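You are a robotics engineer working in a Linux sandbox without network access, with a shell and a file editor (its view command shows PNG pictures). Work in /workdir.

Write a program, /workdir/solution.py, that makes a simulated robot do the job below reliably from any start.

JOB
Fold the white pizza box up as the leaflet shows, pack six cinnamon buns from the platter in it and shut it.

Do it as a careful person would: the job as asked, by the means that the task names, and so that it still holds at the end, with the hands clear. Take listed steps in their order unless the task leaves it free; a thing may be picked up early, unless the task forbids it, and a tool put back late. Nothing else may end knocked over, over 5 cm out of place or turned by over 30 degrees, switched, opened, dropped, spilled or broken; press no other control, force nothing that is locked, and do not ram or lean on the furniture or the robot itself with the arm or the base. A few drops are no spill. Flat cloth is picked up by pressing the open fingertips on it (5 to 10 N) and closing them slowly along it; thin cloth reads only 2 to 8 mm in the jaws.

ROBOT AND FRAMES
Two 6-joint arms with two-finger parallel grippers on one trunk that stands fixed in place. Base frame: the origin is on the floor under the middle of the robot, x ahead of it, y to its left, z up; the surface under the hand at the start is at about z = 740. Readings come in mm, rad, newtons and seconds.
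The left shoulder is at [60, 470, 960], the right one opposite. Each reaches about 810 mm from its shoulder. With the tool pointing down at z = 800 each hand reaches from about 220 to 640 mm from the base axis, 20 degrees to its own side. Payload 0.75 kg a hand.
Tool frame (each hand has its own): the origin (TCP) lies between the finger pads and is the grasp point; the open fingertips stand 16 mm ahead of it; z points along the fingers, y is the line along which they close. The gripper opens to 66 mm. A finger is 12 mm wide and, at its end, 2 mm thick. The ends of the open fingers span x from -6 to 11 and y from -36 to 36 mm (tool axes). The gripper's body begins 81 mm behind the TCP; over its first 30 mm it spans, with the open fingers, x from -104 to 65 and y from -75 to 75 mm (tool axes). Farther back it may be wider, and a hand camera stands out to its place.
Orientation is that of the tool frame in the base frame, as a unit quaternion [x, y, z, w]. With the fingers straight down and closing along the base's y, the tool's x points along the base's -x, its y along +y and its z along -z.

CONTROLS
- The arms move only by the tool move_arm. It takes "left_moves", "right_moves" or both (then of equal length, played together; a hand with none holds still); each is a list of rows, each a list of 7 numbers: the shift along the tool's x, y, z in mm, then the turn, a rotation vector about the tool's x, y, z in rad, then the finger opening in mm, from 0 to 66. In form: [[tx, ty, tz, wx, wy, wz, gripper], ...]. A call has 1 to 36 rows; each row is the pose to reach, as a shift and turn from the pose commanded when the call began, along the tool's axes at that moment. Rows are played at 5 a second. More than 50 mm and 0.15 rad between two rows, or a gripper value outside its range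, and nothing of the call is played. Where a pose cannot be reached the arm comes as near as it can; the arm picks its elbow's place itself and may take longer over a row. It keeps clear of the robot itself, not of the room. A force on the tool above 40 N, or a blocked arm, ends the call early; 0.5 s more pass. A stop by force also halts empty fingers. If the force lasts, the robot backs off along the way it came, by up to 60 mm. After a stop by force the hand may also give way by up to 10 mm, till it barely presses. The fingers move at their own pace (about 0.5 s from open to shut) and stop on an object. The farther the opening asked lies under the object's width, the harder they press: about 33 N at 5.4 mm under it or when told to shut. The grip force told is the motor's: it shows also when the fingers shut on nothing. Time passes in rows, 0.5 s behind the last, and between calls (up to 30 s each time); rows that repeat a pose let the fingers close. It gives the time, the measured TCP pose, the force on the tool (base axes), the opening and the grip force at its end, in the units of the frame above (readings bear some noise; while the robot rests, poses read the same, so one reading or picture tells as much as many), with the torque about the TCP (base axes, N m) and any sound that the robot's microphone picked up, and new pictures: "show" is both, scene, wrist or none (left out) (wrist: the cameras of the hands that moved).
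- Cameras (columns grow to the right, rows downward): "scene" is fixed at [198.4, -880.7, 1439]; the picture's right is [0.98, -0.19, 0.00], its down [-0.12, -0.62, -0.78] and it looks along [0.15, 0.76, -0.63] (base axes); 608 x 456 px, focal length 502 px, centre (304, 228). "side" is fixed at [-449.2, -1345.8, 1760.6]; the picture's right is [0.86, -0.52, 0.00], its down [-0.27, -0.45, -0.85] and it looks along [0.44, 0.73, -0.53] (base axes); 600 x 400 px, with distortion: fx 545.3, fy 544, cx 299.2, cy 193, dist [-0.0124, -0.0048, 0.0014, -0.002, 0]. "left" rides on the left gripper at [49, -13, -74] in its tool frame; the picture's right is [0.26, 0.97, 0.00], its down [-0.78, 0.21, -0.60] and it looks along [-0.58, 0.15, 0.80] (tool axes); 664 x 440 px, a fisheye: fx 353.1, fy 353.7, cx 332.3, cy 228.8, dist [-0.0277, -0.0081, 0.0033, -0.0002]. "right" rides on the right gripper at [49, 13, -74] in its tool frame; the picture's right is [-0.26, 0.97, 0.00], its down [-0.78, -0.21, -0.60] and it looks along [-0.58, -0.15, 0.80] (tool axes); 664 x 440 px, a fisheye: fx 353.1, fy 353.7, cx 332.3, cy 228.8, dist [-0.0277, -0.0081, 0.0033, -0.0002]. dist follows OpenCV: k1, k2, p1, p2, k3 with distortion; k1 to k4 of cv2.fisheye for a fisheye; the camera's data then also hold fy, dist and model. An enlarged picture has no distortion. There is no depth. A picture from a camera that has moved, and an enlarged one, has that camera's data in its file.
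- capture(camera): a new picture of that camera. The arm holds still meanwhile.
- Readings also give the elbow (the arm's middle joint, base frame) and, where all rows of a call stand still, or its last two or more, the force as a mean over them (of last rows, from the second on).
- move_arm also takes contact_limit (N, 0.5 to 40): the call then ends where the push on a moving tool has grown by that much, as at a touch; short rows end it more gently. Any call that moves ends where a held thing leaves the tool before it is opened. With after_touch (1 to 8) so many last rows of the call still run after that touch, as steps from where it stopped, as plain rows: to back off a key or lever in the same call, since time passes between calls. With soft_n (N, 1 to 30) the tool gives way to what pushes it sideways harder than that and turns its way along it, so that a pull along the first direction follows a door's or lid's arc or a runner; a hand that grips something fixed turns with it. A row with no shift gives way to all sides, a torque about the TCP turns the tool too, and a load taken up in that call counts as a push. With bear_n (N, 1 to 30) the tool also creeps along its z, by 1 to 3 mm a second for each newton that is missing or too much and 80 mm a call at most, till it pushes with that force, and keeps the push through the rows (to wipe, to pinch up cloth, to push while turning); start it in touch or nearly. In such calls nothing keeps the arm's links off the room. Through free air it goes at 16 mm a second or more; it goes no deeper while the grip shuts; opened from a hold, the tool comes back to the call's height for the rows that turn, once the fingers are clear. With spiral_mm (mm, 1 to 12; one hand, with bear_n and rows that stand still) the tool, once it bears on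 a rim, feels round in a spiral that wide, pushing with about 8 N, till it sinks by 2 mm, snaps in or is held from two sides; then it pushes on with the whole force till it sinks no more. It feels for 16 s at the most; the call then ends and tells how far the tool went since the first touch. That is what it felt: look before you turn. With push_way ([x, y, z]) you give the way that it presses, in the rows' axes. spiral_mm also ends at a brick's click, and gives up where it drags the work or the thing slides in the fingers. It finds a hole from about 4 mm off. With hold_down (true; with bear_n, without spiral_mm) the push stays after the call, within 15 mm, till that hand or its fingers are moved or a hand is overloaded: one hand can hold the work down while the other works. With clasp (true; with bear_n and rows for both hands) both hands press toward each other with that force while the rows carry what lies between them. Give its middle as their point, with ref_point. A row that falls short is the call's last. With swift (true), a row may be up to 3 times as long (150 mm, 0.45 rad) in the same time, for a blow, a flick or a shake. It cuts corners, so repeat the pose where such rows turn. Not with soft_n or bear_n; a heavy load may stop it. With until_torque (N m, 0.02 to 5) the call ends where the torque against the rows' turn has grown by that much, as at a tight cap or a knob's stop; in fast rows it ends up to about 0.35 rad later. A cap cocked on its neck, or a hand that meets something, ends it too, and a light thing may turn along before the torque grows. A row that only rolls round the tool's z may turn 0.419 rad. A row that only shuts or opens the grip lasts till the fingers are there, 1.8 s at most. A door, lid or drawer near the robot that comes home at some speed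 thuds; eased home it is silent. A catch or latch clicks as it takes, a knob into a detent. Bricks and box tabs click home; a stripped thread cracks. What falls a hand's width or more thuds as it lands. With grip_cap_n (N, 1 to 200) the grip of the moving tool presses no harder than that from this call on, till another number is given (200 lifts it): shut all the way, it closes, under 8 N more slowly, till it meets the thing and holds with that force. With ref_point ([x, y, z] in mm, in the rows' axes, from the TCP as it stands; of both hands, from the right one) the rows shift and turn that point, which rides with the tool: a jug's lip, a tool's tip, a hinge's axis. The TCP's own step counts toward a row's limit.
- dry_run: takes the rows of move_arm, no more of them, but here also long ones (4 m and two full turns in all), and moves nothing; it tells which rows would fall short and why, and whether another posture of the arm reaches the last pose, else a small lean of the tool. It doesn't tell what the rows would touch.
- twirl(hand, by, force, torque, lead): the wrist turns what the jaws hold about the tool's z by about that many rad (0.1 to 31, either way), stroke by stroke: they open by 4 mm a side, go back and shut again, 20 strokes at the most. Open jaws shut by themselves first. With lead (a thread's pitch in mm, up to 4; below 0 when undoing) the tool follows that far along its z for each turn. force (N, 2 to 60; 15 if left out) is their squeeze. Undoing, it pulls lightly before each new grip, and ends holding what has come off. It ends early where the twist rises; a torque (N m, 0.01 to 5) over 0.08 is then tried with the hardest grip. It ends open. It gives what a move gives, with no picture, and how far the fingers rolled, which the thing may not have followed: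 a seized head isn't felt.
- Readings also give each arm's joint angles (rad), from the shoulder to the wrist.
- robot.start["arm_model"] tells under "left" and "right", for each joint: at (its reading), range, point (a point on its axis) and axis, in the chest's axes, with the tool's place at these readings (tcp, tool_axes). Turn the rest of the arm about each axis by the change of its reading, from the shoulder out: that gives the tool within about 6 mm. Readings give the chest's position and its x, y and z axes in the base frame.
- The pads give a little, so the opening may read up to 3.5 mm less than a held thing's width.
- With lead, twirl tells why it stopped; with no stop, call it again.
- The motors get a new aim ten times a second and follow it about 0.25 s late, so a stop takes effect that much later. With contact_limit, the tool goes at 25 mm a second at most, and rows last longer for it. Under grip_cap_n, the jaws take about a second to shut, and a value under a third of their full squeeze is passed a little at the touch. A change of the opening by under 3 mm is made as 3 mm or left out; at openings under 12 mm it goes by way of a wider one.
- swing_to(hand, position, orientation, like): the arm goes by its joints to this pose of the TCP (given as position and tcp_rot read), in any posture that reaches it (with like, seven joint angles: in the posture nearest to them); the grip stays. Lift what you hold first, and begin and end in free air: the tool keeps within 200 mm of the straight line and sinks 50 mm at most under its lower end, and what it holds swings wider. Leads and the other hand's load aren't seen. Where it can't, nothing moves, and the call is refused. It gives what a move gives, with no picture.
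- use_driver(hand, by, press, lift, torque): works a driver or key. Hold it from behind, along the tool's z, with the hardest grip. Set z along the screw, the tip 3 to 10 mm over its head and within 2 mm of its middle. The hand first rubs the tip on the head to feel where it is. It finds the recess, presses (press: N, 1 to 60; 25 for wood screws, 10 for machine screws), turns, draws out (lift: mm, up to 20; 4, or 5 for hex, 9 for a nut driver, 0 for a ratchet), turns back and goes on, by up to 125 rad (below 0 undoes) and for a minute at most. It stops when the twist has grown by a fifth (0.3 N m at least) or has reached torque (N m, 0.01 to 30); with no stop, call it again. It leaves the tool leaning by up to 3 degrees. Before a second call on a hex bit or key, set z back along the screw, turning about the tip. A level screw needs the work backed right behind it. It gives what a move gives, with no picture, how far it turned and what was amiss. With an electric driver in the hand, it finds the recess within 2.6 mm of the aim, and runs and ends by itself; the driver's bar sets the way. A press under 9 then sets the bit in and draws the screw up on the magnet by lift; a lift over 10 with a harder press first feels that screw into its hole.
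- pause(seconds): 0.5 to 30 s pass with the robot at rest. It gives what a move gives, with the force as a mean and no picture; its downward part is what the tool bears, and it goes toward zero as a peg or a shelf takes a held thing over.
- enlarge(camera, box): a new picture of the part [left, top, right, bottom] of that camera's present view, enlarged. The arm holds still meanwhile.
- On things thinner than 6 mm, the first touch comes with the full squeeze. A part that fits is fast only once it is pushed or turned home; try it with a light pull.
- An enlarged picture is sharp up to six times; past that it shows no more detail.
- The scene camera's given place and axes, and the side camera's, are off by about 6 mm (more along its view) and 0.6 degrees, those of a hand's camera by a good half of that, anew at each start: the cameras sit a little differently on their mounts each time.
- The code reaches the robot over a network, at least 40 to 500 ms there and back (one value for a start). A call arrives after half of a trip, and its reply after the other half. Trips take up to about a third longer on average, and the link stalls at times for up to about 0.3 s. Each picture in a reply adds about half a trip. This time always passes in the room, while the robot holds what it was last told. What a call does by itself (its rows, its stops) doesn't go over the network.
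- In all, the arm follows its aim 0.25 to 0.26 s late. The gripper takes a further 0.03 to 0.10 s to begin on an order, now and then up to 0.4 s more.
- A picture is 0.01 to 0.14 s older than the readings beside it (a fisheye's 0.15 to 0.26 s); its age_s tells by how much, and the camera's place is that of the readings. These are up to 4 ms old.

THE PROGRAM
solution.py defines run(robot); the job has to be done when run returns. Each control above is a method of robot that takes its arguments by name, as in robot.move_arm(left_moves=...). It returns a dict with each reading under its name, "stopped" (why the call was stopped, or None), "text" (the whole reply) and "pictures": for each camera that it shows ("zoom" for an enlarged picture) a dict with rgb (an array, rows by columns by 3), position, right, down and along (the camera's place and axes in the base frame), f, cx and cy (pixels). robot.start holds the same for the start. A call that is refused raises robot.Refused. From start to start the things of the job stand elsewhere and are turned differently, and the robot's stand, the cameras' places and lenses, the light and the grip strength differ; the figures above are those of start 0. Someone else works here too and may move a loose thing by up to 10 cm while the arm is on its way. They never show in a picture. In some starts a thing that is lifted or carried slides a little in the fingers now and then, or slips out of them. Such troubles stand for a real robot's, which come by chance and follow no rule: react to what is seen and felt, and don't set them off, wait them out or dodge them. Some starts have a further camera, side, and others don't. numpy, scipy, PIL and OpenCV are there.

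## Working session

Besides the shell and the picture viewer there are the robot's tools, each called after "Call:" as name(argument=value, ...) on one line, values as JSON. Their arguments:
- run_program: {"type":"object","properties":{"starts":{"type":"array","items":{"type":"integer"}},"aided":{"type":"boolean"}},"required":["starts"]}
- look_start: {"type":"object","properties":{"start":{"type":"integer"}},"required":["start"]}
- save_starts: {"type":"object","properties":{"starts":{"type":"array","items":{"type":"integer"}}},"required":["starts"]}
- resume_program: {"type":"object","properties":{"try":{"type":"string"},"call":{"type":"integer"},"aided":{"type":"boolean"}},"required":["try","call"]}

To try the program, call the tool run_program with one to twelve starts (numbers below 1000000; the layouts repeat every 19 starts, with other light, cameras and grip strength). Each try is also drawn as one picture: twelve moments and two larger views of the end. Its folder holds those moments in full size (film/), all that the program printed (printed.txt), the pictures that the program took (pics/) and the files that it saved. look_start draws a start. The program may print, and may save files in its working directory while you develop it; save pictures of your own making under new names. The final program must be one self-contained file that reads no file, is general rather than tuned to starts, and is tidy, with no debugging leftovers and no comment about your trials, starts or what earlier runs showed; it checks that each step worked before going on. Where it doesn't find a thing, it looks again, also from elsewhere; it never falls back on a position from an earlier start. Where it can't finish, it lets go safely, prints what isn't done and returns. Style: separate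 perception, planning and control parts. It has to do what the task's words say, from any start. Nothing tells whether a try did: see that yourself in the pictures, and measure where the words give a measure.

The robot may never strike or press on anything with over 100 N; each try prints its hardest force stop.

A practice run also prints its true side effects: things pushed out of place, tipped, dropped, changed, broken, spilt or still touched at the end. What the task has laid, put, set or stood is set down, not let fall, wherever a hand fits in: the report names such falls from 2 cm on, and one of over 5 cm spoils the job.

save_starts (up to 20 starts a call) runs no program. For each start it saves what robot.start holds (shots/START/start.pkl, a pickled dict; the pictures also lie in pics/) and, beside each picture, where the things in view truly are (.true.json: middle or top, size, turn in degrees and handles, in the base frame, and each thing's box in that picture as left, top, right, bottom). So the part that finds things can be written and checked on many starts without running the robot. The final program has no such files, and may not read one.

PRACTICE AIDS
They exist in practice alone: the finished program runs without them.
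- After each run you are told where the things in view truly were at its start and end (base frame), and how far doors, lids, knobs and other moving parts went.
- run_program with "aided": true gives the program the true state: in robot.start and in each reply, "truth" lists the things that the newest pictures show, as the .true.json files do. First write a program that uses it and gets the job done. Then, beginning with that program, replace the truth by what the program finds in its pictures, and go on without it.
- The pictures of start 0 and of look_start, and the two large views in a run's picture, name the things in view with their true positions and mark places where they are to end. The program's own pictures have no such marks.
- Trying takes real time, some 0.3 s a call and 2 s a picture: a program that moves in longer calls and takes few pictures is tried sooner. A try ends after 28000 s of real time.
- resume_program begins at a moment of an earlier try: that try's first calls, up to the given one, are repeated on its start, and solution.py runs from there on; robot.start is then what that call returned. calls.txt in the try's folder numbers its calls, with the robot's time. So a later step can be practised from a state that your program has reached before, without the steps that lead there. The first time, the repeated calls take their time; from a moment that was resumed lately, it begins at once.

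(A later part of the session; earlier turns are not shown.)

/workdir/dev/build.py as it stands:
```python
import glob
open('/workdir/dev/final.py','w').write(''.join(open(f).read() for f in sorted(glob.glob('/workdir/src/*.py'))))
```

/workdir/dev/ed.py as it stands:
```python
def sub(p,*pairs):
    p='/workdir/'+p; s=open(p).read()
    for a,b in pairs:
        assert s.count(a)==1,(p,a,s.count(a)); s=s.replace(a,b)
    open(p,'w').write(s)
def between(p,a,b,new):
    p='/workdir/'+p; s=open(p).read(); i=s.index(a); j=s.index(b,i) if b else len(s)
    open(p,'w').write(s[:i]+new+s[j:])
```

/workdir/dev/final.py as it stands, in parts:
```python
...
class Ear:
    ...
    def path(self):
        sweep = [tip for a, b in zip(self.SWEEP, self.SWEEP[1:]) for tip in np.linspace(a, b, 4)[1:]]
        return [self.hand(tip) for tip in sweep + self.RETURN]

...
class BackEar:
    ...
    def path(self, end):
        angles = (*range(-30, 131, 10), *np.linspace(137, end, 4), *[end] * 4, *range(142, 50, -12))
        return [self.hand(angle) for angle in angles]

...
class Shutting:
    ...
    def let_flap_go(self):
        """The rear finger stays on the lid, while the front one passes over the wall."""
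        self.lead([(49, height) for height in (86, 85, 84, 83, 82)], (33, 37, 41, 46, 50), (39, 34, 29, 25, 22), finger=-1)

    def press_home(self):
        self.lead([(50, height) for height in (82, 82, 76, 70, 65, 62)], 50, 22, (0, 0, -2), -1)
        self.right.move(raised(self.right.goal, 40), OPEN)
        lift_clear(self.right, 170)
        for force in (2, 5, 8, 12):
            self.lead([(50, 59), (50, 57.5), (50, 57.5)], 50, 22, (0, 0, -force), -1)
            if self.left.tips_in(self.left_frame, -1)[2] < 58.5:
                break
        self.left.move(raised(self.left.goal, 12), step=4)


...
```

```bash
cd /workdir; cut -c1-120 runs/091_start41/log.txt | grep -v "^  buns" | head -50
```

```text
== pack
   miss l -1,4,8
packed
  bun gone [267.3 189.4 750. ]
packed
  at bun d1,3,-1 l t1491 e0,-1,-1 F-3,2,3 g 66.0 0.1 [315 -92 741 4 t0] fw 90 iw 93 lf 43 ls 89 rfe 90 rs 89 wt 86
  grip l t1495 e-2,-1,-1 F-0,-1,-6 g 46.2 0.9 [315 -92 741 4 t0] fw 90 iw 93 lf 43 ls 89 rfe 90 rs 89 wt 86
   miss l -2,4,-9
  moved None l t1505 e1,-3,3 F0,0,1 g 54.2 0.0 [315 -92 741 4 t0] bw 25 fw 90 iw 93 lbe 89 ls 89 rbe 88 rs 89 wt 86
packed 56,-43
  at bun d2,4,-0 l t1525 e-1,1,-0 F-5,4,5 g 66.0 0.0 [315 -92 741 4 t0] fw 90 iw 93 lf 43 ls 89 rfe 90 rs 89 wt 86
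  grip l t1529 e-2,-1,-0 F-1,-1,-6 g 45.9 1.6 [315 -92 741 4 t0] fw 90 iw 93 lf 43 ls 89 rfe 90 rs 89 wt 86
  moved None l t1539 e1,-1,-1 F-6,12,4 g 53.9 0.1 [315 -92 741 4 t0] bw 25 fw 90 iw 93 lbe 89 rbe 88 rfe 90 rs 89 wt 86
packed -59,-34 56,-43
  at bun d3,8,-1 l t1559 e-1,1,-1 F-4,5,6 g 66.0 0.0 [315 -92 741 4 t0] fw 90 iw 93 lf 43 ls 89 rfe 90 rs 89 wt 86
  grip l t1564 e-2,-2,0 F-1,1,-6 g 43.7 2.1 [315 -92 741 4 t0] fw 90 iw 93 lf 43 ls 89 rfe 90 rs 89 wt 86
  moved None l t1571 e2,-2,1 F-2,3,2 g 53.9 0.0 [315 -92 741 4 t0] bw 25 fw 90 iw 93 lbe 89 ls 89 rbe 88 rs 89 wt 86
packed -60,-35 56,-43 -2,-39
  at bun d6,-0,0 l t1589 e-0,0,0 F-7,5,4 g 65.7 0.0 [315 -92 741 4 t0] fw 90 iw 93 lf 43 ls 89 rfe 90 rlw 92 wt 86
  grip l t1593 e1,-0,0 F0,1,-6 g 44.6 0.9 [315 -92 741 4 t0] fw 90 iw 93 lf 43 ls 89 rfe 90 rlw 92 wt 86
  moved None l t1603 e-0,3,-4 F-3,7,3 g 54.2 0.1 [315 -93 741 4 t0] bw 25 fw 90 iw 93 lbe 89 ls 89 rfe 90 rs 89 wt 86
packed -59,-35 50,31 56,-42 -1,-38
  at bun d4,1,-0 l t1623 e1,-1,-0 F8,-5,-6 g 65.7 0.1 [315 -93 741 4 t0] fw 90 iw 93 lf 43 ls 89 rfe 90 rs 89 wt 86
  grip l t1627 e-1,-3,-2 F1,0,-6 g 45.3 1.5 [315 -93 741 4 t0] fw 90 iw 93 lf 43 ls 89 rfe 90 rs 89 wt 86
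  moved None l t1636 e-3,3,-2 F-2,6,6 g 53.9 0.1 [317 -96 741 4 t0] bw 25 fw 90 iw 93 ls 89 rbe 88 rfe 90 rs 89 wt 86
packed -63,32 -60,-33 49,33 55,-41 -2,-37
  at bun d7,-0,-1 l t1657 e0,-0,-1 F-2,0,3 g 66.0 0.1 [317 -96 741 4 t0] fw 90 iw 93 lbe 89 lf 43 ls 89 rfe 90 wt 86
  grip l t1662 e-1,-1,1 F5,-4,-5 g 43.7 2.2 [317 -96 741 4 t0] fw 90 iw 93 lbe 89 lf 43 ls 89 rfe 90 wt 86
  moved None l t1671 e-1,-1,-3 F-0,-0,2 g 53.9 0.1 [317 -96 741 4 t0] bw 25 fw 90 iw 93 ls 89 rbe 88 rfe 90 rs 89 wt 86
packed -63,32 -60,-33 -12,27 50,32 57,-43 -3,-34
CKPT pack call 1024 t1677 real 280 [317 -96 741 4 t0] fw 90 iw 93 lf 43 ls 89 rbe 88 rfe 90 rs 89 wt 86
== shut
look 1027 l t1681 [317 -96 4] d2,2,0 z0.3 a-0.0,0.0 
look 1030 r t1686 [317 -96 4] d4,3,1 z-0.1 a-0.0,-0.0 
  swing_over None l t1694 e-2,-0,-4 F-2,3,21 g 0.0 7.8 [317 -96 741 4 t0] fw 90 iw 93 lbe 89 ls 89 rbe 88 rfe 90 rs 89 w
  backstop uvh 0,-86,48 r t1710 e0,0,2 F-5,-7,6 g 61.7 1.6 [317 -96 741 4 t0] bw 90 fw 90 iw 93 l 56 lbe 90 lf 42 rfe 90
   pressed l t1718 e0,1,-3 F-5,13,6 g 45.0 0.4 [317 -94 741 4 t0] bw 90 iw 93 l 60 lbe 90 lf 78 llw 91 rbe 90 wt 86
  bend_flap None l t1718 e0,1,-3 F-5,13,6 g 45.0 0.4 [317 -94 741 4 t0] bw 90 iw 93 l 60 lbe 90 lf 78 llw 91 rbe 90 wt 8
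  tuck True l t1724 e0,-3,2 F-4,9,3 g 50.2 0.5 [316 -92 741 4 t0] bw 89 fw 90 iw 93 l 78 lbe 90 lf 96 rbe 90 wt 86
  press_home None l t1735 e2,-3,5 F-0,0,-4 g 49.9 0.6 [317 -95 741 3 t0] fw 90 iw 93 l 85 lf 92 llw 91 rfe 90 rlw 92 wt 
is_shut False 89+82 [317 -95 741 3 t0] bw 87 fw 90 iw 93 l 85 lf 92 llw 91 wt 86
look 1066 l t1750 [317 -95 3] d4,1,1 z-1.1 a-0.0,0.1 bw 88/87 lf 81/92
look 1069 r t1755 [317 -95 3] d3,1,1 z0.0 a0.0,0.0 lf 81/92
  press_home None l t1767 e1,-0,2 F3,-3,-5 g 49.9 0.1 [317 -95 741 3 t0] fw 90 iw 93 l 93 lf 87 llw 90 ls 89 rfe 90 wt 8
is_shut True 87+93 [317 -95 741 3 t0] fw 90 iw 93 l 93 lf 87 llw 90 rfe 90 wt 86
CKPT shut call 1081 t1780 real 141 [317 -95 741 3 t0] fw 90 iw 93 l 93 lf 87 llw 90 rfe 90 wt 86
== end
RETIRE
CKPT end call 1088 t1789 real 6 [317 -95 741 3 t0] fw 90 iw 93 l 93 lf 87 llw 90 rfe 90 wt 86
```

```bash
cd /workdir; python3 - <<'E'
import sys; sys.path.insert(0,'dev')
from ed import *
sub('src/d_control.py',('(33, 37, 41, 46, 50), (39, 34, 29, 25, 22), finger=-1)','(33, 38, 44, 51, 58), (39, 34, 28, 24, 20), finger=-1)'),
 ('70, 65, 62)], 50, 22, (0, 0, -2), -1)','70, 65, 62)], 58, 20, (0, 0, -2), -1)'),
 ('(50, 57.5)], 50, 22, (0, 0, -force), -1)','(50, 57.5)], 58, 20, (0, 0, -force), -1)'))
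E
python3 dev/build.py; python3 -m pyflakes dev/final.py 2>/dev/null; cp dev/final.py dev/final_092.py; cat solution.py
```

```text
import sys; sys.path.insert(0,'/workdir/dev')
from h import *
spy()
def run(robot): whole(robot)
```

Call:
run_program(starts=[57,58,59,60,61,62,64,66,67,70,73,74], aided=true)

```text
start 57: the program ran to its end; ended at 1867 s after 1067 calls; force stops 5, the hardest at 50 N; side effects: none; picture: runs/092_start57/film.png
truly, at the start (base frame, mm): white pizza box middle [330.0, -150.0, 741.0], turned -173.0 degrees; cinnamon bun middle [463.0, 104.0, 762.0], turned 67.0 degrees; white pizza box inside top [330.0, -152.0, 743.0], turned -173.0 degrees; cinnamon bun middle [293.0, 98.0, 762.0], turned 159.0 degrees; cinnamon bun middle [290.0, 182.0, 762.0], turned 92.0 degrees; cinnamon bun middle [378.0, 101.0, 762.0], turned -67.0 degrees; cinnamon bun middle [375.0, 185.0, 762.0], turned -134.0 degrees; cinnamon bun middle [460.0, 187.0, 762.0], turned 0.0 degrees; platter middle [377.0, 143.0, 745.0], turned -88.0 degrees; white pizza box front wall middle [316.0, -38.0, 741.0], turned to -0.0 degrees (shut 90.0, open 0.0); white pizza box wall top middle [313.0, -8.0, 741.0], turned to -0.0 degrees (shut 90.0, open 0.0); white pizza box inner wall middle [309.0, 21.0, 741.0], turned to -0.0 degrees (shut 90.0, open 0.0); white pizza box right front ear middle [189.0, -54.0, 741.0], turned to -0.0 degrees (shut 90.0, open 0.0); white pizza box right side middle [203.0, -166.0, 741.0], turned to 0.0 degrees (shut 90.0, open 0.0); white pizza box left front ear middle [443.0, -23.0, 741.0], turned to -0.0 degrees (shut 90.0, open 0.0); white pizza box left side middle [457.0, -135.0, 741.0], turned to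 0.0 degrees (shut 90.0, open 0.0)
truly, at the end (base frame, mm): white pizza box middle [313.0, -87.0, 741.0], turned -176.0 degrees; cinnamon bun middle [379.0, -125.0, 755.0], turned 139.0 degrees; white pizza box inside top [313.0, -89.0, 743.0], turned -176.0 degrees; cinnamon bun middle [259.0, -131.0, 755.0], turned -179.0 degrees; cinnamon bun middle [315.0, -126.0, 755.0], turned -156.0 degrees; cinnamon bun middle [370.0, -56.0, 755.0], turned -30.0 degrees; cinnamon bun middle [252.0, -67.0, 755.0], turned -51.0 degrees; cinnamon bun middle [310.0, -59.0, 755.0], turned 62.0 degrees; platter middle [377.0, 143.0, 745.0], turned -88.0 degrees; white pizza box wall top middle [307.0, -4.0, 795.0], turned to 80.8 degrees (shut 90.0, open 0.0); white pizza box left front ear middle [380.0, 1.0, 768.0], turned to 89.6 degrees (shut 90.0, open 0.0); white pizza box front wall middle [307.0, 0.0, 768.0], turned to 89.5 degrees (shut 90.0, open 0.0); white pizza box inner wall middle [308.0, -8.0, 770.0], turned to 98.3 degrees (shut 90.0, open 0.0); white pizza box lid flap middle [308.0, -11.0, 770.0], turned to 89.8 degrees (shut 90.0, open 0.0); white pizza box right front ear middle [235.0, -9.0, 768.0], turned to 89.6 degrees (shut 90.0, open 0.0); white pizza box lid middle [313.0, -92.0, 793.0], turned to 90.4 degrees (shut 90.0, open 0.0)
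truly, parts that move: white pizza box front wall turns from 90 (shut) to 0 (open) degrees: -0 at the start, -0.1 to 92.1 on the way, 89.5 at the end; white pizza box wall top turns from 90 (shut) to 0 (open) degrees: -0 at the start, -0.5 to 82.3 on the way, 80.8 at the end; white pizza box inner wall turns from 90 (shut) to 0 (open) degrees: -0 at the start, -0 to 151.8 on the way, 98.3 at the end; white pizza box right front ear turns from 90 (shut) to 0 (open) degrees: -0 at the start, -16.5 to 98.2 on the way, 89.6 at the end; white pizza box right side turns from 90 (shut) to 0 (open) degrees: 0 at the start, 0 to 141.9 on the way, 89.6 at the end; white pizza box left front ear turns from 90 (shut) to 0 (open) degrees: -0 at the start, -23.4 to 98 on the way, 89.6 at the end; white pizza box left side turns from 90 (shut) to 0 (open) degrees: 0 at the start, 0 to 143.8 on the way, 88.8 at the end; white pizza box back wall turns from 90 (shut) to 0 (open) degrees: -0 at the start, -0.9 to 90.5 on the way, 90.3 at the end

start 58: the program ran to its end; ended at 1765 s after 990 calls; force stops 2, the hardest at 46 N; side effects: none; picture: runs/092_start58/film.png
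truly, at the start (base frame, mm): white pizza box middle [468.0, -180.0, 741.0], turned 175.0 degrees; cinnamon bun middle [445.0, 190.0, 762.0], turned -135.0 degrees; white pizza box inside top [468.0, -182.0, 743.0], turned 175.0 degrees; cinnamon bun middle [530.0, 191.0, 762.0], turned -1.0 degrees; cinnamon bun middle [360.0, 189.0, 762.0], turned 91.0 degrees; cinnamon bun middle [446.0, 106.0, 762.0], turned -68.0 degrees; cinnamon bun middle [361.0, 105.0, 762.0], turned 158.0 degrees; cinnamon bun middle [531.0, 107.0, 762.0], turned 66.0 degrees; white pizza box right side middle [340.0, -169.0, 741.0], turned to 0.0 degrees (shut 90.0, open 0.0); white pizza box right front ear middle [350.0, -57.0, 741.0], turned to -0.0 degrees (shut 90.0, open 0.0); white pizza box right back ear middle [331.0, -281.0, 741.0], turned to 0.0 degrees (shut 90.0, open 0.0); white pizza box front wall middle [477.0, -67.0, 741.0], turned to -0.0 degrees (shut 90.0, open 0.0); platter middle [445.0, 148.0, 745.0], turned -89.0 degrees; white pizza box wall top middle [480.0, -37.0, 741.0], turned to -0.0 degrees (shut 90.0, open 0.0); white pizza box inner wall middle [482.0, -8.0, 741.0], turned to -0.0 degrees (shut 90.0, open 0.0); white pizza box back wall middle [458.0, -293.0, 741.0], turned to -0.0 degrees (shut 90.0, open 0.0)
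truly, at the end (base frame, mm): white pizza box middle [326.0, -92.0, 741.0], turned -172.0 degrees; cinnamon bun middle [390.0, -123.0, 755.0], turned 144.0 degrees; white pizza box inside top [326.0, -94.0, 743.0], turned -172.0 degrees; cinnamon bun middle [273.0, -140.0, 755.0], turned 128.0 degrees; cinnamon bun middle [330.0, -131.0, 755.0], turned -105.0 degrees; cinnamon bun middle [377.0, -57.0, 755.0], turned -62.0 degrees; cinnamon bun middle [321.0, -65.0, 755.0], turned 67.0 degrees; platter middle [445.0, 148.0, 745.0], turned -89.0 degrees; white pizza box wall top middle [314.0, -10.0, 795.0], turned to 87.0 degrees (shut 90.0, open 0.0); white pizza box left front ear middle [385.0, 1.0, 768.0], turned to 89.6 degrees (shut 90.0, open 0.0); white pizza box front wall middle [313.0, -6.0, 768.0], turned to 89.5 degrees (shut 90.0, open 0.0); white pizza box inner wall middle [314.0, -13.0, 769.0], turned to 92.2 degrees (shut 90.0, open 0.0); white pizza box lid flap middle [315.0, -18.0, 770.0], turned to 86.5 degrees (shut 90.0, open 0.0); white pizza box right front ear middle [242.0, -20.0, 768.0], turned to 89.6 degrees (shut 90.0, open 0.0); white pizza box lid middle [327.0, -99.0, 793.0], turned to 93.3 degrees (shut 90.0, open 0.0); white pizza box left lid wing middle [423.0, -82.0, 772.0], turned to 88.2 degrees (shut 90.0, open 0.0)
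truly, parts that move: white pizza box right side turns from 90 (shut) to 0 (open) degrees: 0 at the start, 0 to 142.4 on the way, 89.1 at the end; white pizza box right front ear turns from 90 (shut) to 0 (open) degrees: -0 at the start, -19.4 to 96.5 on the way, 89.6 at the end; white pizza box right back ear turns from 90 (shut) to 0 (open) degrees: 0 at the start, -19.6 to 90 on the way, 89.5 at the end; white pizza box front wall turns from 90 (shut) to 0 (open) degrees: -0 at the start, -0.1 to 91.7 on the way, 89.5 at the end; white pizza box wall top turns from 90 (shut) to 0 (open) degrees: -0 at the start, -0.6 to 88.3 on the way, 87 at the end; white pizza box inner wall turns from 90 (shut) to 0 (open) degrees: -0 at the start, -0 to 152.7 on the way, 92.2 at the end; white pizza box back wall turns from 90 (shut) to 0 (open) degrees: -0 at the start, -0.2 to 90.5 on the way, 87.7 at the end; white pizza box left side turns from 90 (shut) to 0 (open) degrees: 0 at the start, 0 to 143.2 on the way, 89.1 at the end

start 59: the program ran to its end; ended at 482 s after 264 calls; force stops 3, the hardest at 49 N; side effects: none; picture: runs/092_start59/film.png
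truly, at the start (base frame, mm): white pizza box middle [433.0, -126.0, 741.0], turned 178.0 degrees; cinnamon bun middle [472.0, 235.0, 762.0], turned -147.0 degrees; white pizza box inside top [433.0, -128.0, 743.0], turned 178.0 degrees; cinnamon bun middle [456.0, 152.0, 762.0], turned -80.0 degrees; cinnamon bun middle [372.0, 168.0, 762.0], turned 146.0 degrees; cinnamon bun middle [539.0, 137.0, 762.0], turned 54.0 degrees; cinnamon bun middle [555.0, 219.0, 762.0], turned -13.0 degrees; cinnamon bun middle [388.0, 251.0, 762.0], turned 79.0 degrees; white pizza box right front ear middle [308.0, -10.0, 741.0], turned to -0.0 degrees (shut 90.0, open 0.0); white pizza box right side middle [305.0, -122.0, 741.0], turned to 0.0 degrees (shut 90.0, open 0.0); platter middle [464.0, 194.0, 745.0], turned -101.0 degrees; white pizza box front wall middle [436.0, -13.0, 741.0], turned to -0.0 degrees (shut 90.0, open 0.0); white pizza box wall top middle [437.0, 17.0, 741.0], turned to -0.0 degrees (shut 90.0, open 0.0); white pizza box inner wall middle [438.0, 46.0, 741.0], turned to -0.0 degrees (shut 90.0, open 0.0); white pizza box right back ear middle [301.0, -235.0, 741.0], turned to 0.0 degrees (shut 90.0, open 0.0); white pizza box back wall middle [429.0, -240.0, 741.0], turned to -0.0 degrees (shut 90.0, open 0.0)
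truly, at the end (base frame, mm): white pizza box middle [337.0, -209.0, 742.0], turned -180.0 degrees; cinnamon bun middle [472.0, 235.0, 762.0], turned -147.0 degrees; white pizza box inside top [337.0, -211.0, 743.0], turned -180.0 degrees; cinnamon bun middle [456.0, 152.0, 762.0], turned -80.0 degrees; cinnamon bun middle [372.0, 168.0, 762.0], turned 146.0 degrees; cinnamon bun middle [539.0, 137.0, 762.0], turned 54.0 degrees; cinnamon bun middle [555.0, 219.0, 762.0], turned -13.0 degrees; cinnamon bun middle [388.0, 251.0, 762.0], turned 79.0 degrees; white pizza box right back ear middle [228.0, -322.0, 767.0], turned to -6.9 degrees (shut 90.0, open 0.0); white pizza box right side middle [231.0, -210.0, 768.0], turned to 80.7 degrees (shut 90.0, open 0.0); white pizza box back wall middle [338.0, -322.0, 741.0], turned to -0.0 degrees (shut 90.0, open 0.0); platter middle [464.0, 194.0, 745.0], turned -101.0 degrees; white pizza box left side middle [449.0, -209.0, 766.0], turned to 66.6 degrees (shut 90.0, open 0.0); white pizza box left back ear middle [453.0, -321.0, 765.0], turned to -6.4 degrees (shut 90.0, open 0.0); white pizza box right front ear middle [227.0, -97.0, 767.0], turned to -6.9 degrees (shut 90.0, open 0.0); white pizza box left front ear middle [424.0, -114.0, 777.0], turned to 67.2 degrees (shut 90.0, open 0.0)
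truly, parts that move: white pizza box right front ear turns from 90 (shut) to 0 (open) degrees: -0 at the start, -11.2 to -0 on the way, -6.9 at the end; white pizza box right side turns from 90 (shut) to 0 (open) degrees: 0 at the start, 0 to 140.1 on the way, 80.7 at the end; white pizza box front wall turns from 90 (shut) to 0 (open) degrees: -0 at the start, -0 to 0.1 on the way, 0 at the end; white pizza box wall top turns from 90 (shut) to 0 (open) degrees: -0 at the start, -0 to -0 on the way, -0 at the end; white pizza box inner wall turns from 90 (shut) to 0 (open) degrees: -0 at the start, -0 to -0 on the way, -0 at the end; white pizza box right back ear turns from 90 (shut) to 0 (open) degrees: 0 at the start, -11.2 to 0 on the way, -6.9 at the end; white pizza box back wall turns from 90 (shut) to 0 (open) degrees: -0 at the start, -0.3 to 0.1 on the way, -0 at the end; white pizza box left side turns from 90 (shut) to 0 (open) degrees: 0 at the start, 0 to 139.4 on the way, 66.6 at the end

start 60: the program ran to its end; ended at 1617 s after 1029 calls; force stops 2, the hardest at 48 N; side effects: none; picture: runs/092_start60/film.png
truly, at the start (base frame, mm): white pizza box middle [350.0, -173.0, 741.0], turned 168.0 degrees; cinnamon bun middle [358.0, 104.0, 762.0], turned -65.0 degrees; white pizza box inside top [350.0, -175.0, 743.0], turned 168.0 degrees; cinnamon bun middle [273.0, 98.0, 762.0], turned 161.0 degrees; cinnamon bun middle [437.0, 193.0, 762.0], turned 2.0 degrees; cinnamon bun middle [367.0, -80.0, 755.0], turned -19.0 degrees; cinnamon bun middle [443.0, 110.0, 762.0], turned 69.0 degrees; cinnamon bun middle [353.0, 188.0, 762.0], turned -132.0 degrees; platter middle [355.0, 146.0, 745.0], turned -86.0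 degrees; white pizza box front wall middle [374.0, -62.0, 741.0], turned to -0.0 degrees (shut 90.0, open 0.0); white pizza box right side middle [225.0, -146.0, 741.0], turned to 0.0 degrees (shut 90.0, open 0.0); white pizza box wall top middle [380.0, -33.0, 741.0], turned to 0.0 degrees (shut 90.0, open 0.0); white pizza box right front ear middle [249.0, -36.0, 741.0], turned to 0.0 degrees (shut 90.0, open 0.0); white pizza box inner wall middle [387.0, -4.0, 741.0], turned to -0.0 degrees (shut 90.0, open 0.0); white pizza box back wall middle [326.0, -284.0, 741.0], turned to -0.0 degrees (shut 90.0, open 0.0); white pizza box left side middle [475.0, -200.0, 741.0], turned to 0.0 degrees (shut 90.0, open 0.0)
truly, at the end (base frame, mm): white pizza box middle [311.0, -85.0, 741.0], turned -175.0 degrees; cinnamon bun middle [373.0, -120.0, 755.0], turned 4.0 degrees; white pizza box inside top [311.0, -87.0, 743.0], turned -175.0 degrees; cinnamon bun middle [257.0, -129.0, 755.0], turned -159.0 degrees; cinnamon bun middle [318.0, -131.0, 755.0], turned -148.0 degrees; cinnamon bun middle [359.0, -53.0, 755.0], turned 28.0 degrees; cinnamon bun middle [248.0, -67.0, 755.0], turned -100.0 degrees; cinnamon bun middle [297.0, -61.0, 755.0], turned 72.0 degrees; platter middle [355.0, 146.0, 745.0], turned -86.0 degrees; white pizza box wall top middle [304.0, -2.0, 795.0], turned to 81.4 degrees (shut 90.0, open 0.0); white pizza box left front ear middle [376.0, 4.0, 768.0], turned to 89.6 degrees (shut 90.0, open 0.0); white pizza box front wall middle [304.0, 1.0, 768.0], turned to 89.5 degrees (shut 90.0, open 0.0); white pizza box inner wall middle [305.0, -6.0, 769.0], turned to 97.8 degrees (shut 90.0, open 0.0); white pizza box lid flap middle [305.0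, -10.0, 773.0], turned to 87.4 degrees (shut 90.0, open 0.0); white pizza box right front ear middle [232.0, -8.0, 768.0], turned to 89.6 degrees (shut 90.0, open 0.0); white pizza box lid middle [312.0, -92.0, 795.0], turned to 92.3 degrees (shut 90.0, open 0.0)
truly, parts that move: white pizza box front wall turns from 90 (shut) to 0 (open) degrees: -0 at the start, -0.1 to 93.8 on the way, 89.5 at the end; white pizza box right side turns from 90 (shut) to 0 (open) degrees: 0 at the start, 0 to 141.2 on the way, 88.8 at the end; white pizza box wall top turns from 90 (shut) to 0 (open) degrees: 0 at the start, -0.3 to 82.8 on the way, 81.4 at the end; white pizza box right front ear turns from 90 (shut) to 0 (open) degrees: 0 at the start, -14.2 to 104.4 on the way, 89.6 at the end; white pizza box inner wall turns from 90 (shut) to 0 (open) degrees: -0 at the start, -0 to 154.1 on the way, 97.8 at the end; white pizza box back wall turns from 90 (shut) to 0 (open) degrees: -0 at the start, -0.1 to 90.5 on the way, 87.6 at the end; white pizza box left side turns from 90 (shut) to 0 (open) degrees: 0 at the start, 0 to 141 on the way, 88.9 at the end; white pizza box right back ear turns from 90 (shut) to 0 (open) degrees: 0 at the start, -14.1 to 90.1 on the way, 89.5 at the end

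start 61: the program ran to its end; ended at 1670 s after 1021 calls; force stops 5, the hardest at 53 N; side effects: none; picture: runs/092_start61/film.png
truly, at the start (base frame, mm): white pizza box middle [439.0, -230.0, 741.0], turned 171.0 degrees; cinnamon bun middle [339.0, 69.0, 762.0], turned 147.0 degrees; white pizza box inside top [438.0, -231.0, 743.0], turned 171.0 degrees; cinnamon bun middle [437.0, 137.0, 762.0], turned -146.0 degrees; cinnamon bun middle [422.0, 54.0, 762.0], turned -79.0 degrees; cinnamon bun middle [506.0, 39.0, 762.0], turned 55.0 degrees; cinnamon bun middle [521.0, 122.0, 762.0], turned -12.0 degrees; cinnamon bun middle [353.0, 151.0, 762.0], turned 80.0 degrees; white pizza box right side middle [312.0, -209.0, 741.0], turned to 0.0 degrees (shut 90.0, open 0.0); white pizza box back wall middle [421.0, -342.0, 741.0], turned to -0.0 degrees (shut 90.0, open 0.0); platter middle [430.0, 95.0, 745.0], turned -100.0 degrees; white pizza box front wall middle [457.0, -118.0, 741.0], turned to -0.0 degrees (shut 90.0, open 0.0); white pizza box right back ear middle [294.0, -320.0, 741.0], turned to 0.0 degrees (shut 90.0, open 0.0); white pizza box right front ear middle [330.0, -98.0, 741.0], turned to -0.0 degrees (shut 90.0, open 0.0); white pizza box wall top middle [462.0, -88.0, 741.0], turned to -0.0 degrees (shut 90.0, open 0.0); white pizza box left side middle [565.0, -250.0, 741.0], turned to 0.0 degrees (shut 90.0, open 0.0)
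truly, at the end (base frame, mm): white pizza box middle [318.0, -86.0, 741.0], turned -178.0 degrees; cinnamon bun middle [372.0, -118.0, 755.0], turned 159.0 degrees; white pizza box inside top [318.0, -87.0, 743.0], turned -178.0 degrees; cinnamon bun middle [259.0, -124.0, 755.0], turned 100.0 degrees; cinnamon bun middle [319.0, -125.0, 755.0], turned -132.0 degrees; cinnamon bun middle [371.0, -58.0, 755.0], turned -71.0 degrees; cinnamon bun middle [254.0, -58.0, 755.0], turned -93.0 degrees; cinnamon bun middle [315.0, -61.0, 755.0], turned 57.0 degrees; white pizza box wall top middle [315.0, -2.0, 795.0], turned to 83.8 degrees (shut 90.0, open 0.0); platter middle [430.0, 95.0, 745.0], turned -100.0 degrees; white pizza box front wall middle [315.0, 1.0, 768.0], turned to 89.5 degrees (shut 90.0, open 0.0); white pizza box left front ear middle [387.0, 0.0, 768.0], turned to 89.6 degrees (shut 90.0, open 0.0); white pizza box inner wall middle [315.0, -6.0, 769.0], turned to 95.4 degrees (shut 90.0, open 0.0); white pizza box lid flap middle [315.0, -9.0, 771.0], turned to 90.2 degrees (shut 90.0, open 0.0); white pizza box right front ear middle [243.0, -5.0, 768.0], turned to 89.6 degrees (shut 90.0, open 0.0); white pizza box lid middle [318.0, -90.0, 794.0], turned to 90.0 degrees (shut 90.0, open 0.0)
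truly, parts that move: white pizza box right side turns from 90 (shut) to 0 (open) degrees: 0 at the start, 0 to 138.1 on the way, 89 at the end; white pizza box back wall turns from 90 (shut) to 0 (open) degrees: -0 at the start, -0.1 to 90.5 on the way, 90.3 at the end; white pizza box front wall turns from 90 (shut) to 0 (open) degrees: -0 at the start, -0.1 to 93.7 on the way, 89.5 at the end; white pizza box right back ear turns from 90 (shut) to 0 (open) degrees: 0 at the start, -7.7 to 90.1 on the way, 89.6 at the end; white pizza box right front ear turns from 90 (shut) to 0 (open) degrees: -0 at the start, -7.7 to 105.9 on the way, 89.6 at the end; white pizza box wall top turns from 90 (shut) to 0 (open) degrees: -0 at the start, -0.3 to 84.9 on the way, 83.8 at the end; white pizza box left side turns from 90 (shut) to 0 (open) degrees: 0 at the start, 0 to 141.1 on the way, 89 at the end; white pizza box inner wall turns from 90 (shut) to 0 (open) degrees: -0 at the start, -0 to 151.6 on the way, 95.4 at the end

start 62: the program ran to its end; ended at 2013 s after 1126 calls; force stops 5, the hardest at 46 N; side effects: none; picture: runs/092_start62/film.png
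truly, at the start (base frame, mm): white pizza box middle [394.0, -260.0, 741.0], turned 158.0 degrees; cinnamon bun middle [428.0, 146.0, 762.0], turned 2.0 degrees; white pizza box inside top [394.0, -261.0, 743.0], turned 158.0 degrees; cinnamon bun middle [258.0, 133.0, 762.0], turned 94.0 degrees; cinnamon bun middle [265.0, 49.0, 762.0], turned 161.0 degrees; cinnamon bun middle [343.0, 140.0, 762.0], turned -132.0 degrees; cinnamon bun middle [434.0, 62.0, 762.0], turned 69.0 degrees; cinnamon bun middle [349.0, 56.0, 762.0], turned -65.0 degrees; white pizza box right front ear middle [317.0, -108.0, 741.0], turned to -0.0 degrees (shut 90.0, open 0.0); platter middle [346.0, 98.0, 745.0], turned -86.0 degrees; white pizza box right side middle [275.0, -213.0, 741.0], turned to 0.0 degrees (shut 90.0, open 0.0); white pizza box front wall middle [436.0, -155.0, 741.0], turned to -0.0 degrees (shut 90.0, open 0.0); white pizza box wall top middle [447.0, -127.0, 741.0], turned to -0.0 degrees (shut 90.0, open 0.0); white pizza box inner wall middle [458.0, -99.0, 741.0], turned to -0.0 degrees (shut 90.0, open 0.0); white pizza box right back ear middle [234.0, -317.0, 741.0], turned to 0.0 degrees (shut 90.0, open 0.0); white pizza box back wall middle [353.0, -365.0, 741.0], turned to -0.0 degrees (shut 90.0, open 0.0)
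truly, at the end (base frame, mm): white pizza box middle [311.0, -93.0, 741.0], turned -172.0 degrees; cinnamon bun middle [376.0, -128.0, 755.0], turned -171.0 degrees; white pizza box inside top [311.0, -94.0, 743.0], turned -172.0 degrees; cinnamon bun middle [260.0, -138.0, 755.0], turned -165.0 degrees; cinnamon bun middle [317.0, -133.0, 755.0], turned -132.0 degrees; cinnamon bun middle [364.0, -59.0, 755.0], turned 4.0 degrees; cinnamon bun middle [250.0, -77.0, 755.0], turned -112.0 degrees; cinnamon bun middle [306.0, -65.0, 755.0], turned 77.0 degrees; platter middle [346.0, 98.0, 745.0], turned -86.0 degrees; white pizza box wall top middle [300.0, -10.0, 795.0], turned to 81.8 degrees (shut 90.0, open 0.0); white pizza box left front ear middle [371.0, 0.0, 768.0], turned to 89.6 degrees (shut 90.0, open 0.0); white pizza box front wall middle [300.0, -6.0, 768.0], turned to 89.5 degrees (shut 90.0, open 0.0); white pizza box inner wall middle [300.0, -14.0, 769.0], turned to 97.3 degrees (shut 90.0, open 0.0); white pizza box lid flap middle [301.0, -18.0, 767.0], turned to 85.8 degrees (shut 90.0, open 0.0); white pizza box right front ear middle [229.0, -19.0, 768.0], turned to 89.6 degrees (shut 90.0, open 0.0); white pizza box lid middle [312.0, -100.0, 792.0], turned to 94.1 degrees (shut 90.0, open 0.0)
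truly, parts that move: white pizza box right front ear turns from 90 (shut) to 0 (open) degrees: -0 at the start, -22.7 to 96.3 on the way, 89.6 at the end; white pizza box right side turns from 90 (shut) to 0 (open) degrees: 0 at the start, 0 to 144.3 on the way, 90.6 at the end; white pizza box front wall turns from 90 (shut) to 0 (open) degrees: -0 at the start, -0.1 to 91.8 on the way, 89.5 at the end; white pizza box wall top turns from 90 (shut) to 0 (open) degrees: -0 at the start, -0.3 to 83.3 on the way, 81.8 at the end; white pizza box inner wall turns from 90 (shut) to 0 (open) degrees: -0 at the start, -0 to 153.8 on the way, 97.3 at the end; white pizza box right back ear turns from 90 (shut) to 0 (open) degrees: 0 at the start, -22.9 to 90 on the way, 89.7 at the end; white pizza box back wall turns from 90 (shut) to 0 (open) degrees: -0 at the start, -0.8 to 90.5 on the way, 87.7 at the end; white pizza box left side turns from 90 (shut) to 0 (open) degrees: 0 at the start, 0 to 140.1 on the way, 90.2 at the end

start 64: the program ran to its end; ended at 1820 s after 1039 calls; force stops 2, the hardest at 47 N; side effects: none; picture: runs/092_start64/film.png
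truly, at the start (base frame, mm): white pizza box middle [452.0, -199.0, 741.0], turned -175.0 degrees; cinnamon bun middle [405.0, 58.0, 762.0], turned -69.0 degrees; white pizza box inside top [452.0, -201.0, 743.0], turned -175.0 degrees; cinnamon bun middle [320.0, 142.0, 762.0], turned 90.0 degrees; cinnamon bun middle [490.0, 142.0, 762.0], turned -2.0 degrees; cinnamon bun middle [320.0, 58.0, 762.0], turned 157.0 degrees; cinnamon bun middle [435.0, -109.0, 755.0], turned -32.0 degrees; cinnamon bun middle [405.0, 142.0, 762.0], turned -136.0 degrees; platter middle [405.0, 100.0, 745.0], turned -90.0 degrees; white pizza box right side middle [324.0, -210.0, 741.0], turned to 0.0 degrees (shut 90.0, open 0.0); white pizza box right front ear middle [315.0, -98.0, 741.0], turned to 0.0 degrees (shut 90.0, open 0.0); white pizza box right back ear middle [334.0, -322.0, 741.0], turned to 0.0 degrees (shut 90.0, open 0.0); white pizza box front wall middle [442.0, -86.0, 741.0], turned to 0.0 degrees (shut 90.0, open 0.0); white pizza box back wall middle [462.0, -312.0, 741.0], turned to -0.0 degrees (shut 90.0, open 0.0); white pizza box wall top middle [440.0, -56.0, 741.0], turned to 0.0 degrees (shut 90.0, open 0.0); white pizza box inner wall middle [437.0, -27.0, 741.0], turned to -0.0 degrees (shut 90.0, open 0.0)
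truly, at the end (base frame, mm): white pizza box middle [315.0, -89.0, 741.0], turned -175.0 degrees; cinnamon bun middle [313.0, -63.0, 755.0], turned -62.0 degrees; white pizza box inside top [315.0, -91.0, 743.0], turned -175.0 degrees; cinnamon bun middle [379.0, -124.0, 755.0], turned 133.0 degrees; cinnamon bun middle [257.0, -136.0, 755.0], turned -176.0 degrees; cinnamon bun middle [320.0, -129.0, 755.0], turned -156.0 degrees; cinnamon bun middle [369.0, -59.0, 755.0], turned -61.0 degrees; cinnamon bun middle [256.0, -71.0, 755.0], turned -80.0 degrees; platter middle [405.0, 100.0, 745.0], turned -90.0 degrees; white pizza box wall top middle [307.0, -6.0, 795.0], turned to 81.4 degrees (shut 90.0, open 0.0); white pizza box left front ear middle [380.0, 0.0, 768.0], turned to 89.6 degrees (shut 90.0, open 0.0); white pizza box front wall middle [307.0, -3.0, 768.0], turned to 89.5 degrees (shut 90.0, open 0.0); white pizza box inner wall middle [308.0, -10.0, 769.0], turned to 97.8 degrees (shut 90.0, open 0.0); white pizza box lid flap middle [308.0, -14.0, 771.0], turned to 86.9 degrees (shut 90.0, open 0.0); white pizza box right front ear middle [235.0, -12.0, 768.0], turned to 89.6 degrees (shut 90.0, open 0.0); white pizza box lid middle [315.0, -96.0, 794.0], turned to 92.9 degrees (shut 90.0, open 0.0)
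truly, parts that move: white pizza box right side turns from 90 (shut) to 0 (open) degrees: 0 at the start, 0 to 141.5 on the way, 88.8 at the end; white pizza box right front ear turns from 90 (shut) to 0 (open) degrees: 0 at the start, -13.7 to 97.3 on the way, 89.6 at the end; white pizza box right back ear turns from 90 (shut) to 0 (open) degrees: 0 at the start, -13.7 to 90 on the way, 89.6 at the end; white pizza box front wall turns from 90 (shut) to 0 (open) degrees: 0 at the start, -0.1 to 91.7 on the way, 89.5 at the end; white pizza box back wall turns from 90 (shut) to 0 (open) degrees: -0 at the start, -0.1 to 90.5 on the way, 87.6 at the end; white pizza box wall top turns from 90 (shut) to 0 (open) degrees: 0 at the start, -0.5 to 82.8 on the way, 81.4 at the end; white pizza box inner wall turns from 90 (shut) to 0 (open) degrees: -0 at the start, -0 to 152.7 on the way, 97.8 at the end; white pizza box left side turns from 90 (shut) to 0 (open) degrees: 0 at the start, 0 to 144.6 on the way, 88.9 at the end

start 66: the program ran to its end; ended at 1760 s after 1069 calls; force stops 2, the hardest at 53 N; side effects: none; picture: runs/092_start66/film.png
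truly, at the start (base frame, mm): white pizza box middle [333.0, -170.0, 741.0], turned -171.0 degrees; cinnamon bun middle [251.0, 106.0, 762.0], turned 157.0 degrees; white pizza box inside top [333.0, -172.0, 743.0], turned -171.0 degrees; cinnamon bun middle [336.0, 106.0, 762.0], turned -69.0 degrees; cinnamon bun middle [337.0, 190.0, 762.0], turned -136.0 degrees; cinnamon bun middle [252.0, 190.0, 762.0], turned 90.0 degrees; cinnamon bun middle [422.0, 189.0, 762.0], turned -2.0 degrees; cinnamon bun middle [324.0, -75.0, 755.0], turned 133.0 degrees; platter middle [336.0, 148.0, 745.0], turned -90.0 degrees; white pizza box front wall middle [315.0, -58.0, 741.0], turned to -0.0 degrees (shut 90.0, open 0.0); white pizza box inner wall middle [306.0, 0.0, 741.0], turned to -0.0 degrees (shut 90.0, open 0.0); white pizza box right side middle [207.0, -190.0, 741.0], turned to 0.0 degrees (shut 90.0, open 0.0); white pizza box wall top middle [310.0, -29.0, 741.0], turned to 0.0 degrees (shut 90.0, open 0.0); white pizza box back wall middle [351.0, -282.0, 741.0], turned to -0.0 degrees (shut 90.0, open 0.0); white pizza box left side middle [460.0, -150.0, 741.0], turned to 0.0 degrees (shut 90.0, open 0.0); white pizza box right front ear middle [189.0, -79.0, 741.0], turned to 0.0 degrees (shut 90.0, open 0.0)
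truly, at the end (base frame, mm): white pizza box middle [320.0, -86.0, 741.0], turned -171.0 degrees; cinnamon bun middle [313.0, -60.0, 755.0], turned 160.0 degrees; white pizza box inside top [321.0, -88.0, 743.0], turned -171.0 degrees; cinnamon bun middle [384.0, -118.0, 755.0], turned -177.0 degrees; cinnamon bun middle [266.0, -132.0, 755.0], turned -157.0 degrees; cinnamon bun middle [329.0, -128.0, 755.0], turned -103.0 degrees; cinnamon bun middle [370.0, -51.0, 755.0], turned -24.0 degrees; cinnamon bun middle [261.0, -67.0, 755.0], turned -46.0 degrees; platter middle [336.0, 148.0, 745.0], turned -90.0 degrees; white pizza box wall top middle [308.0, -4.0, 795.0], turned to 83.5 degrees (shut 90.0, open 0.0); white pizza box left front ear middle [379.0, 7.0, 768.0], turned to 89.6 degrees (shut 90.0, open 0.0); white pizza box front wall middle [307.0, 0.0, 768.0], turned to 89.5 degrees (shut 90.0, open 0.0); white pizza box inner wall middle [308.0, -7.0, 769.0], turned to 95.7 degrees (shut 90.0, open 0.0); white pizza box lid flap middle [309.0, -11.0, 771.0], turned to 90.1 degrees (shut 90.0, open 0.0); white pizza box right front ear middle [236.0, -15.0, 768.0], turned to 89.6 degrees (shut 90.0, open 0.0); white pizza box lid middle [321.0, -91.0, 794.0], turned to 90.2 degrees (shut 90.0, open 0.0)
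truly, parts that move: white pizza box front wall turns from 90 (shut) to 0 (open) degrees: -0 at the start, -0.1 to 92.6 on the way, 89.5 at the end; white pizza box inner wall turns from 90 (shut) to 0 (open) degrees: -0 at the start, -0 to 152.2 on the way, 95.7 at the end; white pizza box right side turns from 90 (shut) to 0 (open) degrees: 0 at the start, 0 to 140.1 on the way, 89 at the end; white pizza box wall top turns from 90 (shut) to 0 (open) degrees: 0 at the start, -0.8 to 84.7 on the way, 83.5 at the end; white pizza box back wall turns from 90 (shut) to 0 (open) degrees: -0 at the start, -0.2 to 90.5 on the way, 90.3 at the end; white pizza box left side turns from 90 (shut) to 0 (open) degrees: 0 at the start, 0 to 141.4 on the way, 89 at the end; white pizza box right front ear turns from 90 (shut) to 0 (open) degrees: 0 at the start, -11.5 to 99.4 on the way, 89.6 at the end; white pizza box right back ear turns from 90 (shut) to 0 (open) degrees: 0 at the start, -11.5 to 90 on the way, 89.6 at the end

start 67: the program ran to its end; ended at 2054 s after 1025 calls; force stops 3, the hardest at 42 N; side effects: none; picture: runs/092_start67/film.png
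truly, at the start (base frame, mm): white pizza box middle [454.0, -242.0, 741.0], turned -172.0 degrees; cinnamon bun middle [320.0, 58.0, 762.0], turned 157.0 degrees; white pizza box inside top [454.0, -244.0, 743.0], turned -172.0 degrees; cinnamon bun middle [320.0, 142.0, 762.0], turned 90.0 degrees; cinnamon bun middle [490.0, 142.0, 762.0], turned -2.0 degrees; cinnamon bun middle [405.0, 142.0, 762.0], turned -136.0 degrees; cinnamon bun middle [490.0, 58.0, 762.0], turned 65.0 degrees; cinnamon bun middle [405.0, 58.0, 762.0], turned -69.0 degrees; white pizza box right front ear middle [311.0, -148.0, 741.0], turned to -0.0 degrees (shut 90.0, open 0.0); white pizza box front wall middle [438.0, -130.0, 741.0], turned to -0.0 degrees (shut 90.0, open 0.0); white pizza box wall top middle [433.0, -100.0, 741.0], turned to -0.0 degrees (shut 90.0, open 0.0); white pizza box right side middle [327.0, -260.0, 741.0], turned to 0.0 degrees (shut 90.0, open 0.0); white pizza box inner wall middle [429.0, -71.0, 741.0], turned to -0.0 degrees (shut 90.0, open 0.0); platter middle [405.0, 100.0, 745.0], turned -90.0 degrees; white pizza box right back ear middle [343.0, -371.0, 741.0], turned to 0.0 degrees (shut 90.0, open 0.0); white pizza box left front ear middle [564.0, -112.0, 741.0], turned to -0.0 degrees (shut 90.0, open 0.0)
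truly, at the end (base frame, mm): white pizza box middle [323.0, -71.0, 741.0], turned 179.0 degrees; cinnamon bun middle [381.0, -109.0, 755.0], turned 141.0 degrees; white pizza box inside top [323.0, -72.0, 743.0], turned 179.0 degrees; cinnamon bun middle [263.0, -106.0, 755.0], turned 179.0 degrees; cinnamon bun middle [322.0, -110.0, 755.0], turned -160.0 degrees; cinnamon bun middle [380.0, -44.0, 755.0], turned -66.0 degrees; cinnamon bun middle [262.0, -43.0, 755.0], turned -85.0 degrees; cinnamon bun middle [319.0, -43.0, 755.0], turned 64.0 degrees; white pizza box wall top middle [324.0, 13.0, 795.0], turned to 83.7 degrees (shut 90.0, open 0.0); platter middle [405.0, 102.0, 745.0], turned -91.0 degrees; white pizza box front wall middle [324.0, 16.0, 768.0], turned to 89.5 degrees (shut 90.0, open 0.0); white pizza box lid flap middle [324.0, 6.0, 773.0], turned to 90.3 degrees (shut 90.0, open 0.0); white pizza box inner wall middle [324.0, 9.0, 769.0], turned to 95.5 degrees (shut 90.0, open 0.0); white pizza box left front ear middle [397.0, 12.0, 768.0], turned to 89.6 degrees (shut 90.0, open 0.0); white pizza box right front ear middle [252.0, 14.0, 768.0], turned to 89.6 degrees (shut 90.0, open 0.0); white pizza box lid middle [323.0, -75.0, 795.0], turned to 89.9 degrees (shut 90.0, open 0.0)
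truly, parts that move: white pizza box right front ear turns from 90 (shut) to 0 (open) degrees: -0 at the start, -14 to 95.9 on the way, 89.6 at the end; white pizza box front wall turns from 90 (shut) to 0 (open) degrees: -0 at the start, -0.1 to 91.3 on the way, 89.5 at the end; white pizza box wall top turns from 90 (shut) to 0 (open) degrees: -0 at the start, -0.3 to 85.1 on the way, 83.7 at the end; white pizza box right side turns from 90 (shut) to 0 (open) degrees: 0 at the start, 0 to 140.6 on the way, 89 at the end; white pizza box inner wall turns from 90 (shut) to 0 (open) degrees: -0 at the start, -0 to 153.9 on the way, 95.5 at the end; white pizza box right back ear turns from 90 (shut) to 0 (open) degrees: 0 at the start, -14 to 90.1 on the way, 89.6 at the end; white pizza box left front ear turns from 90 (shut) to 0 (open) degrees: -0 at the start, -25.7 to 96.4 on the way, 89.6 at the end; white pizza box back wall turns from 90 (shut) to 0 (open) degrees: -0 at the start, -0.2 to 90.5 on the way, 90 at the end

start 70: the program ran to its end; ended at 1790 s after 1082 calls; force stops 3, the hardest at 42 N; side effects: none; picture: runs/092_start70/film.png
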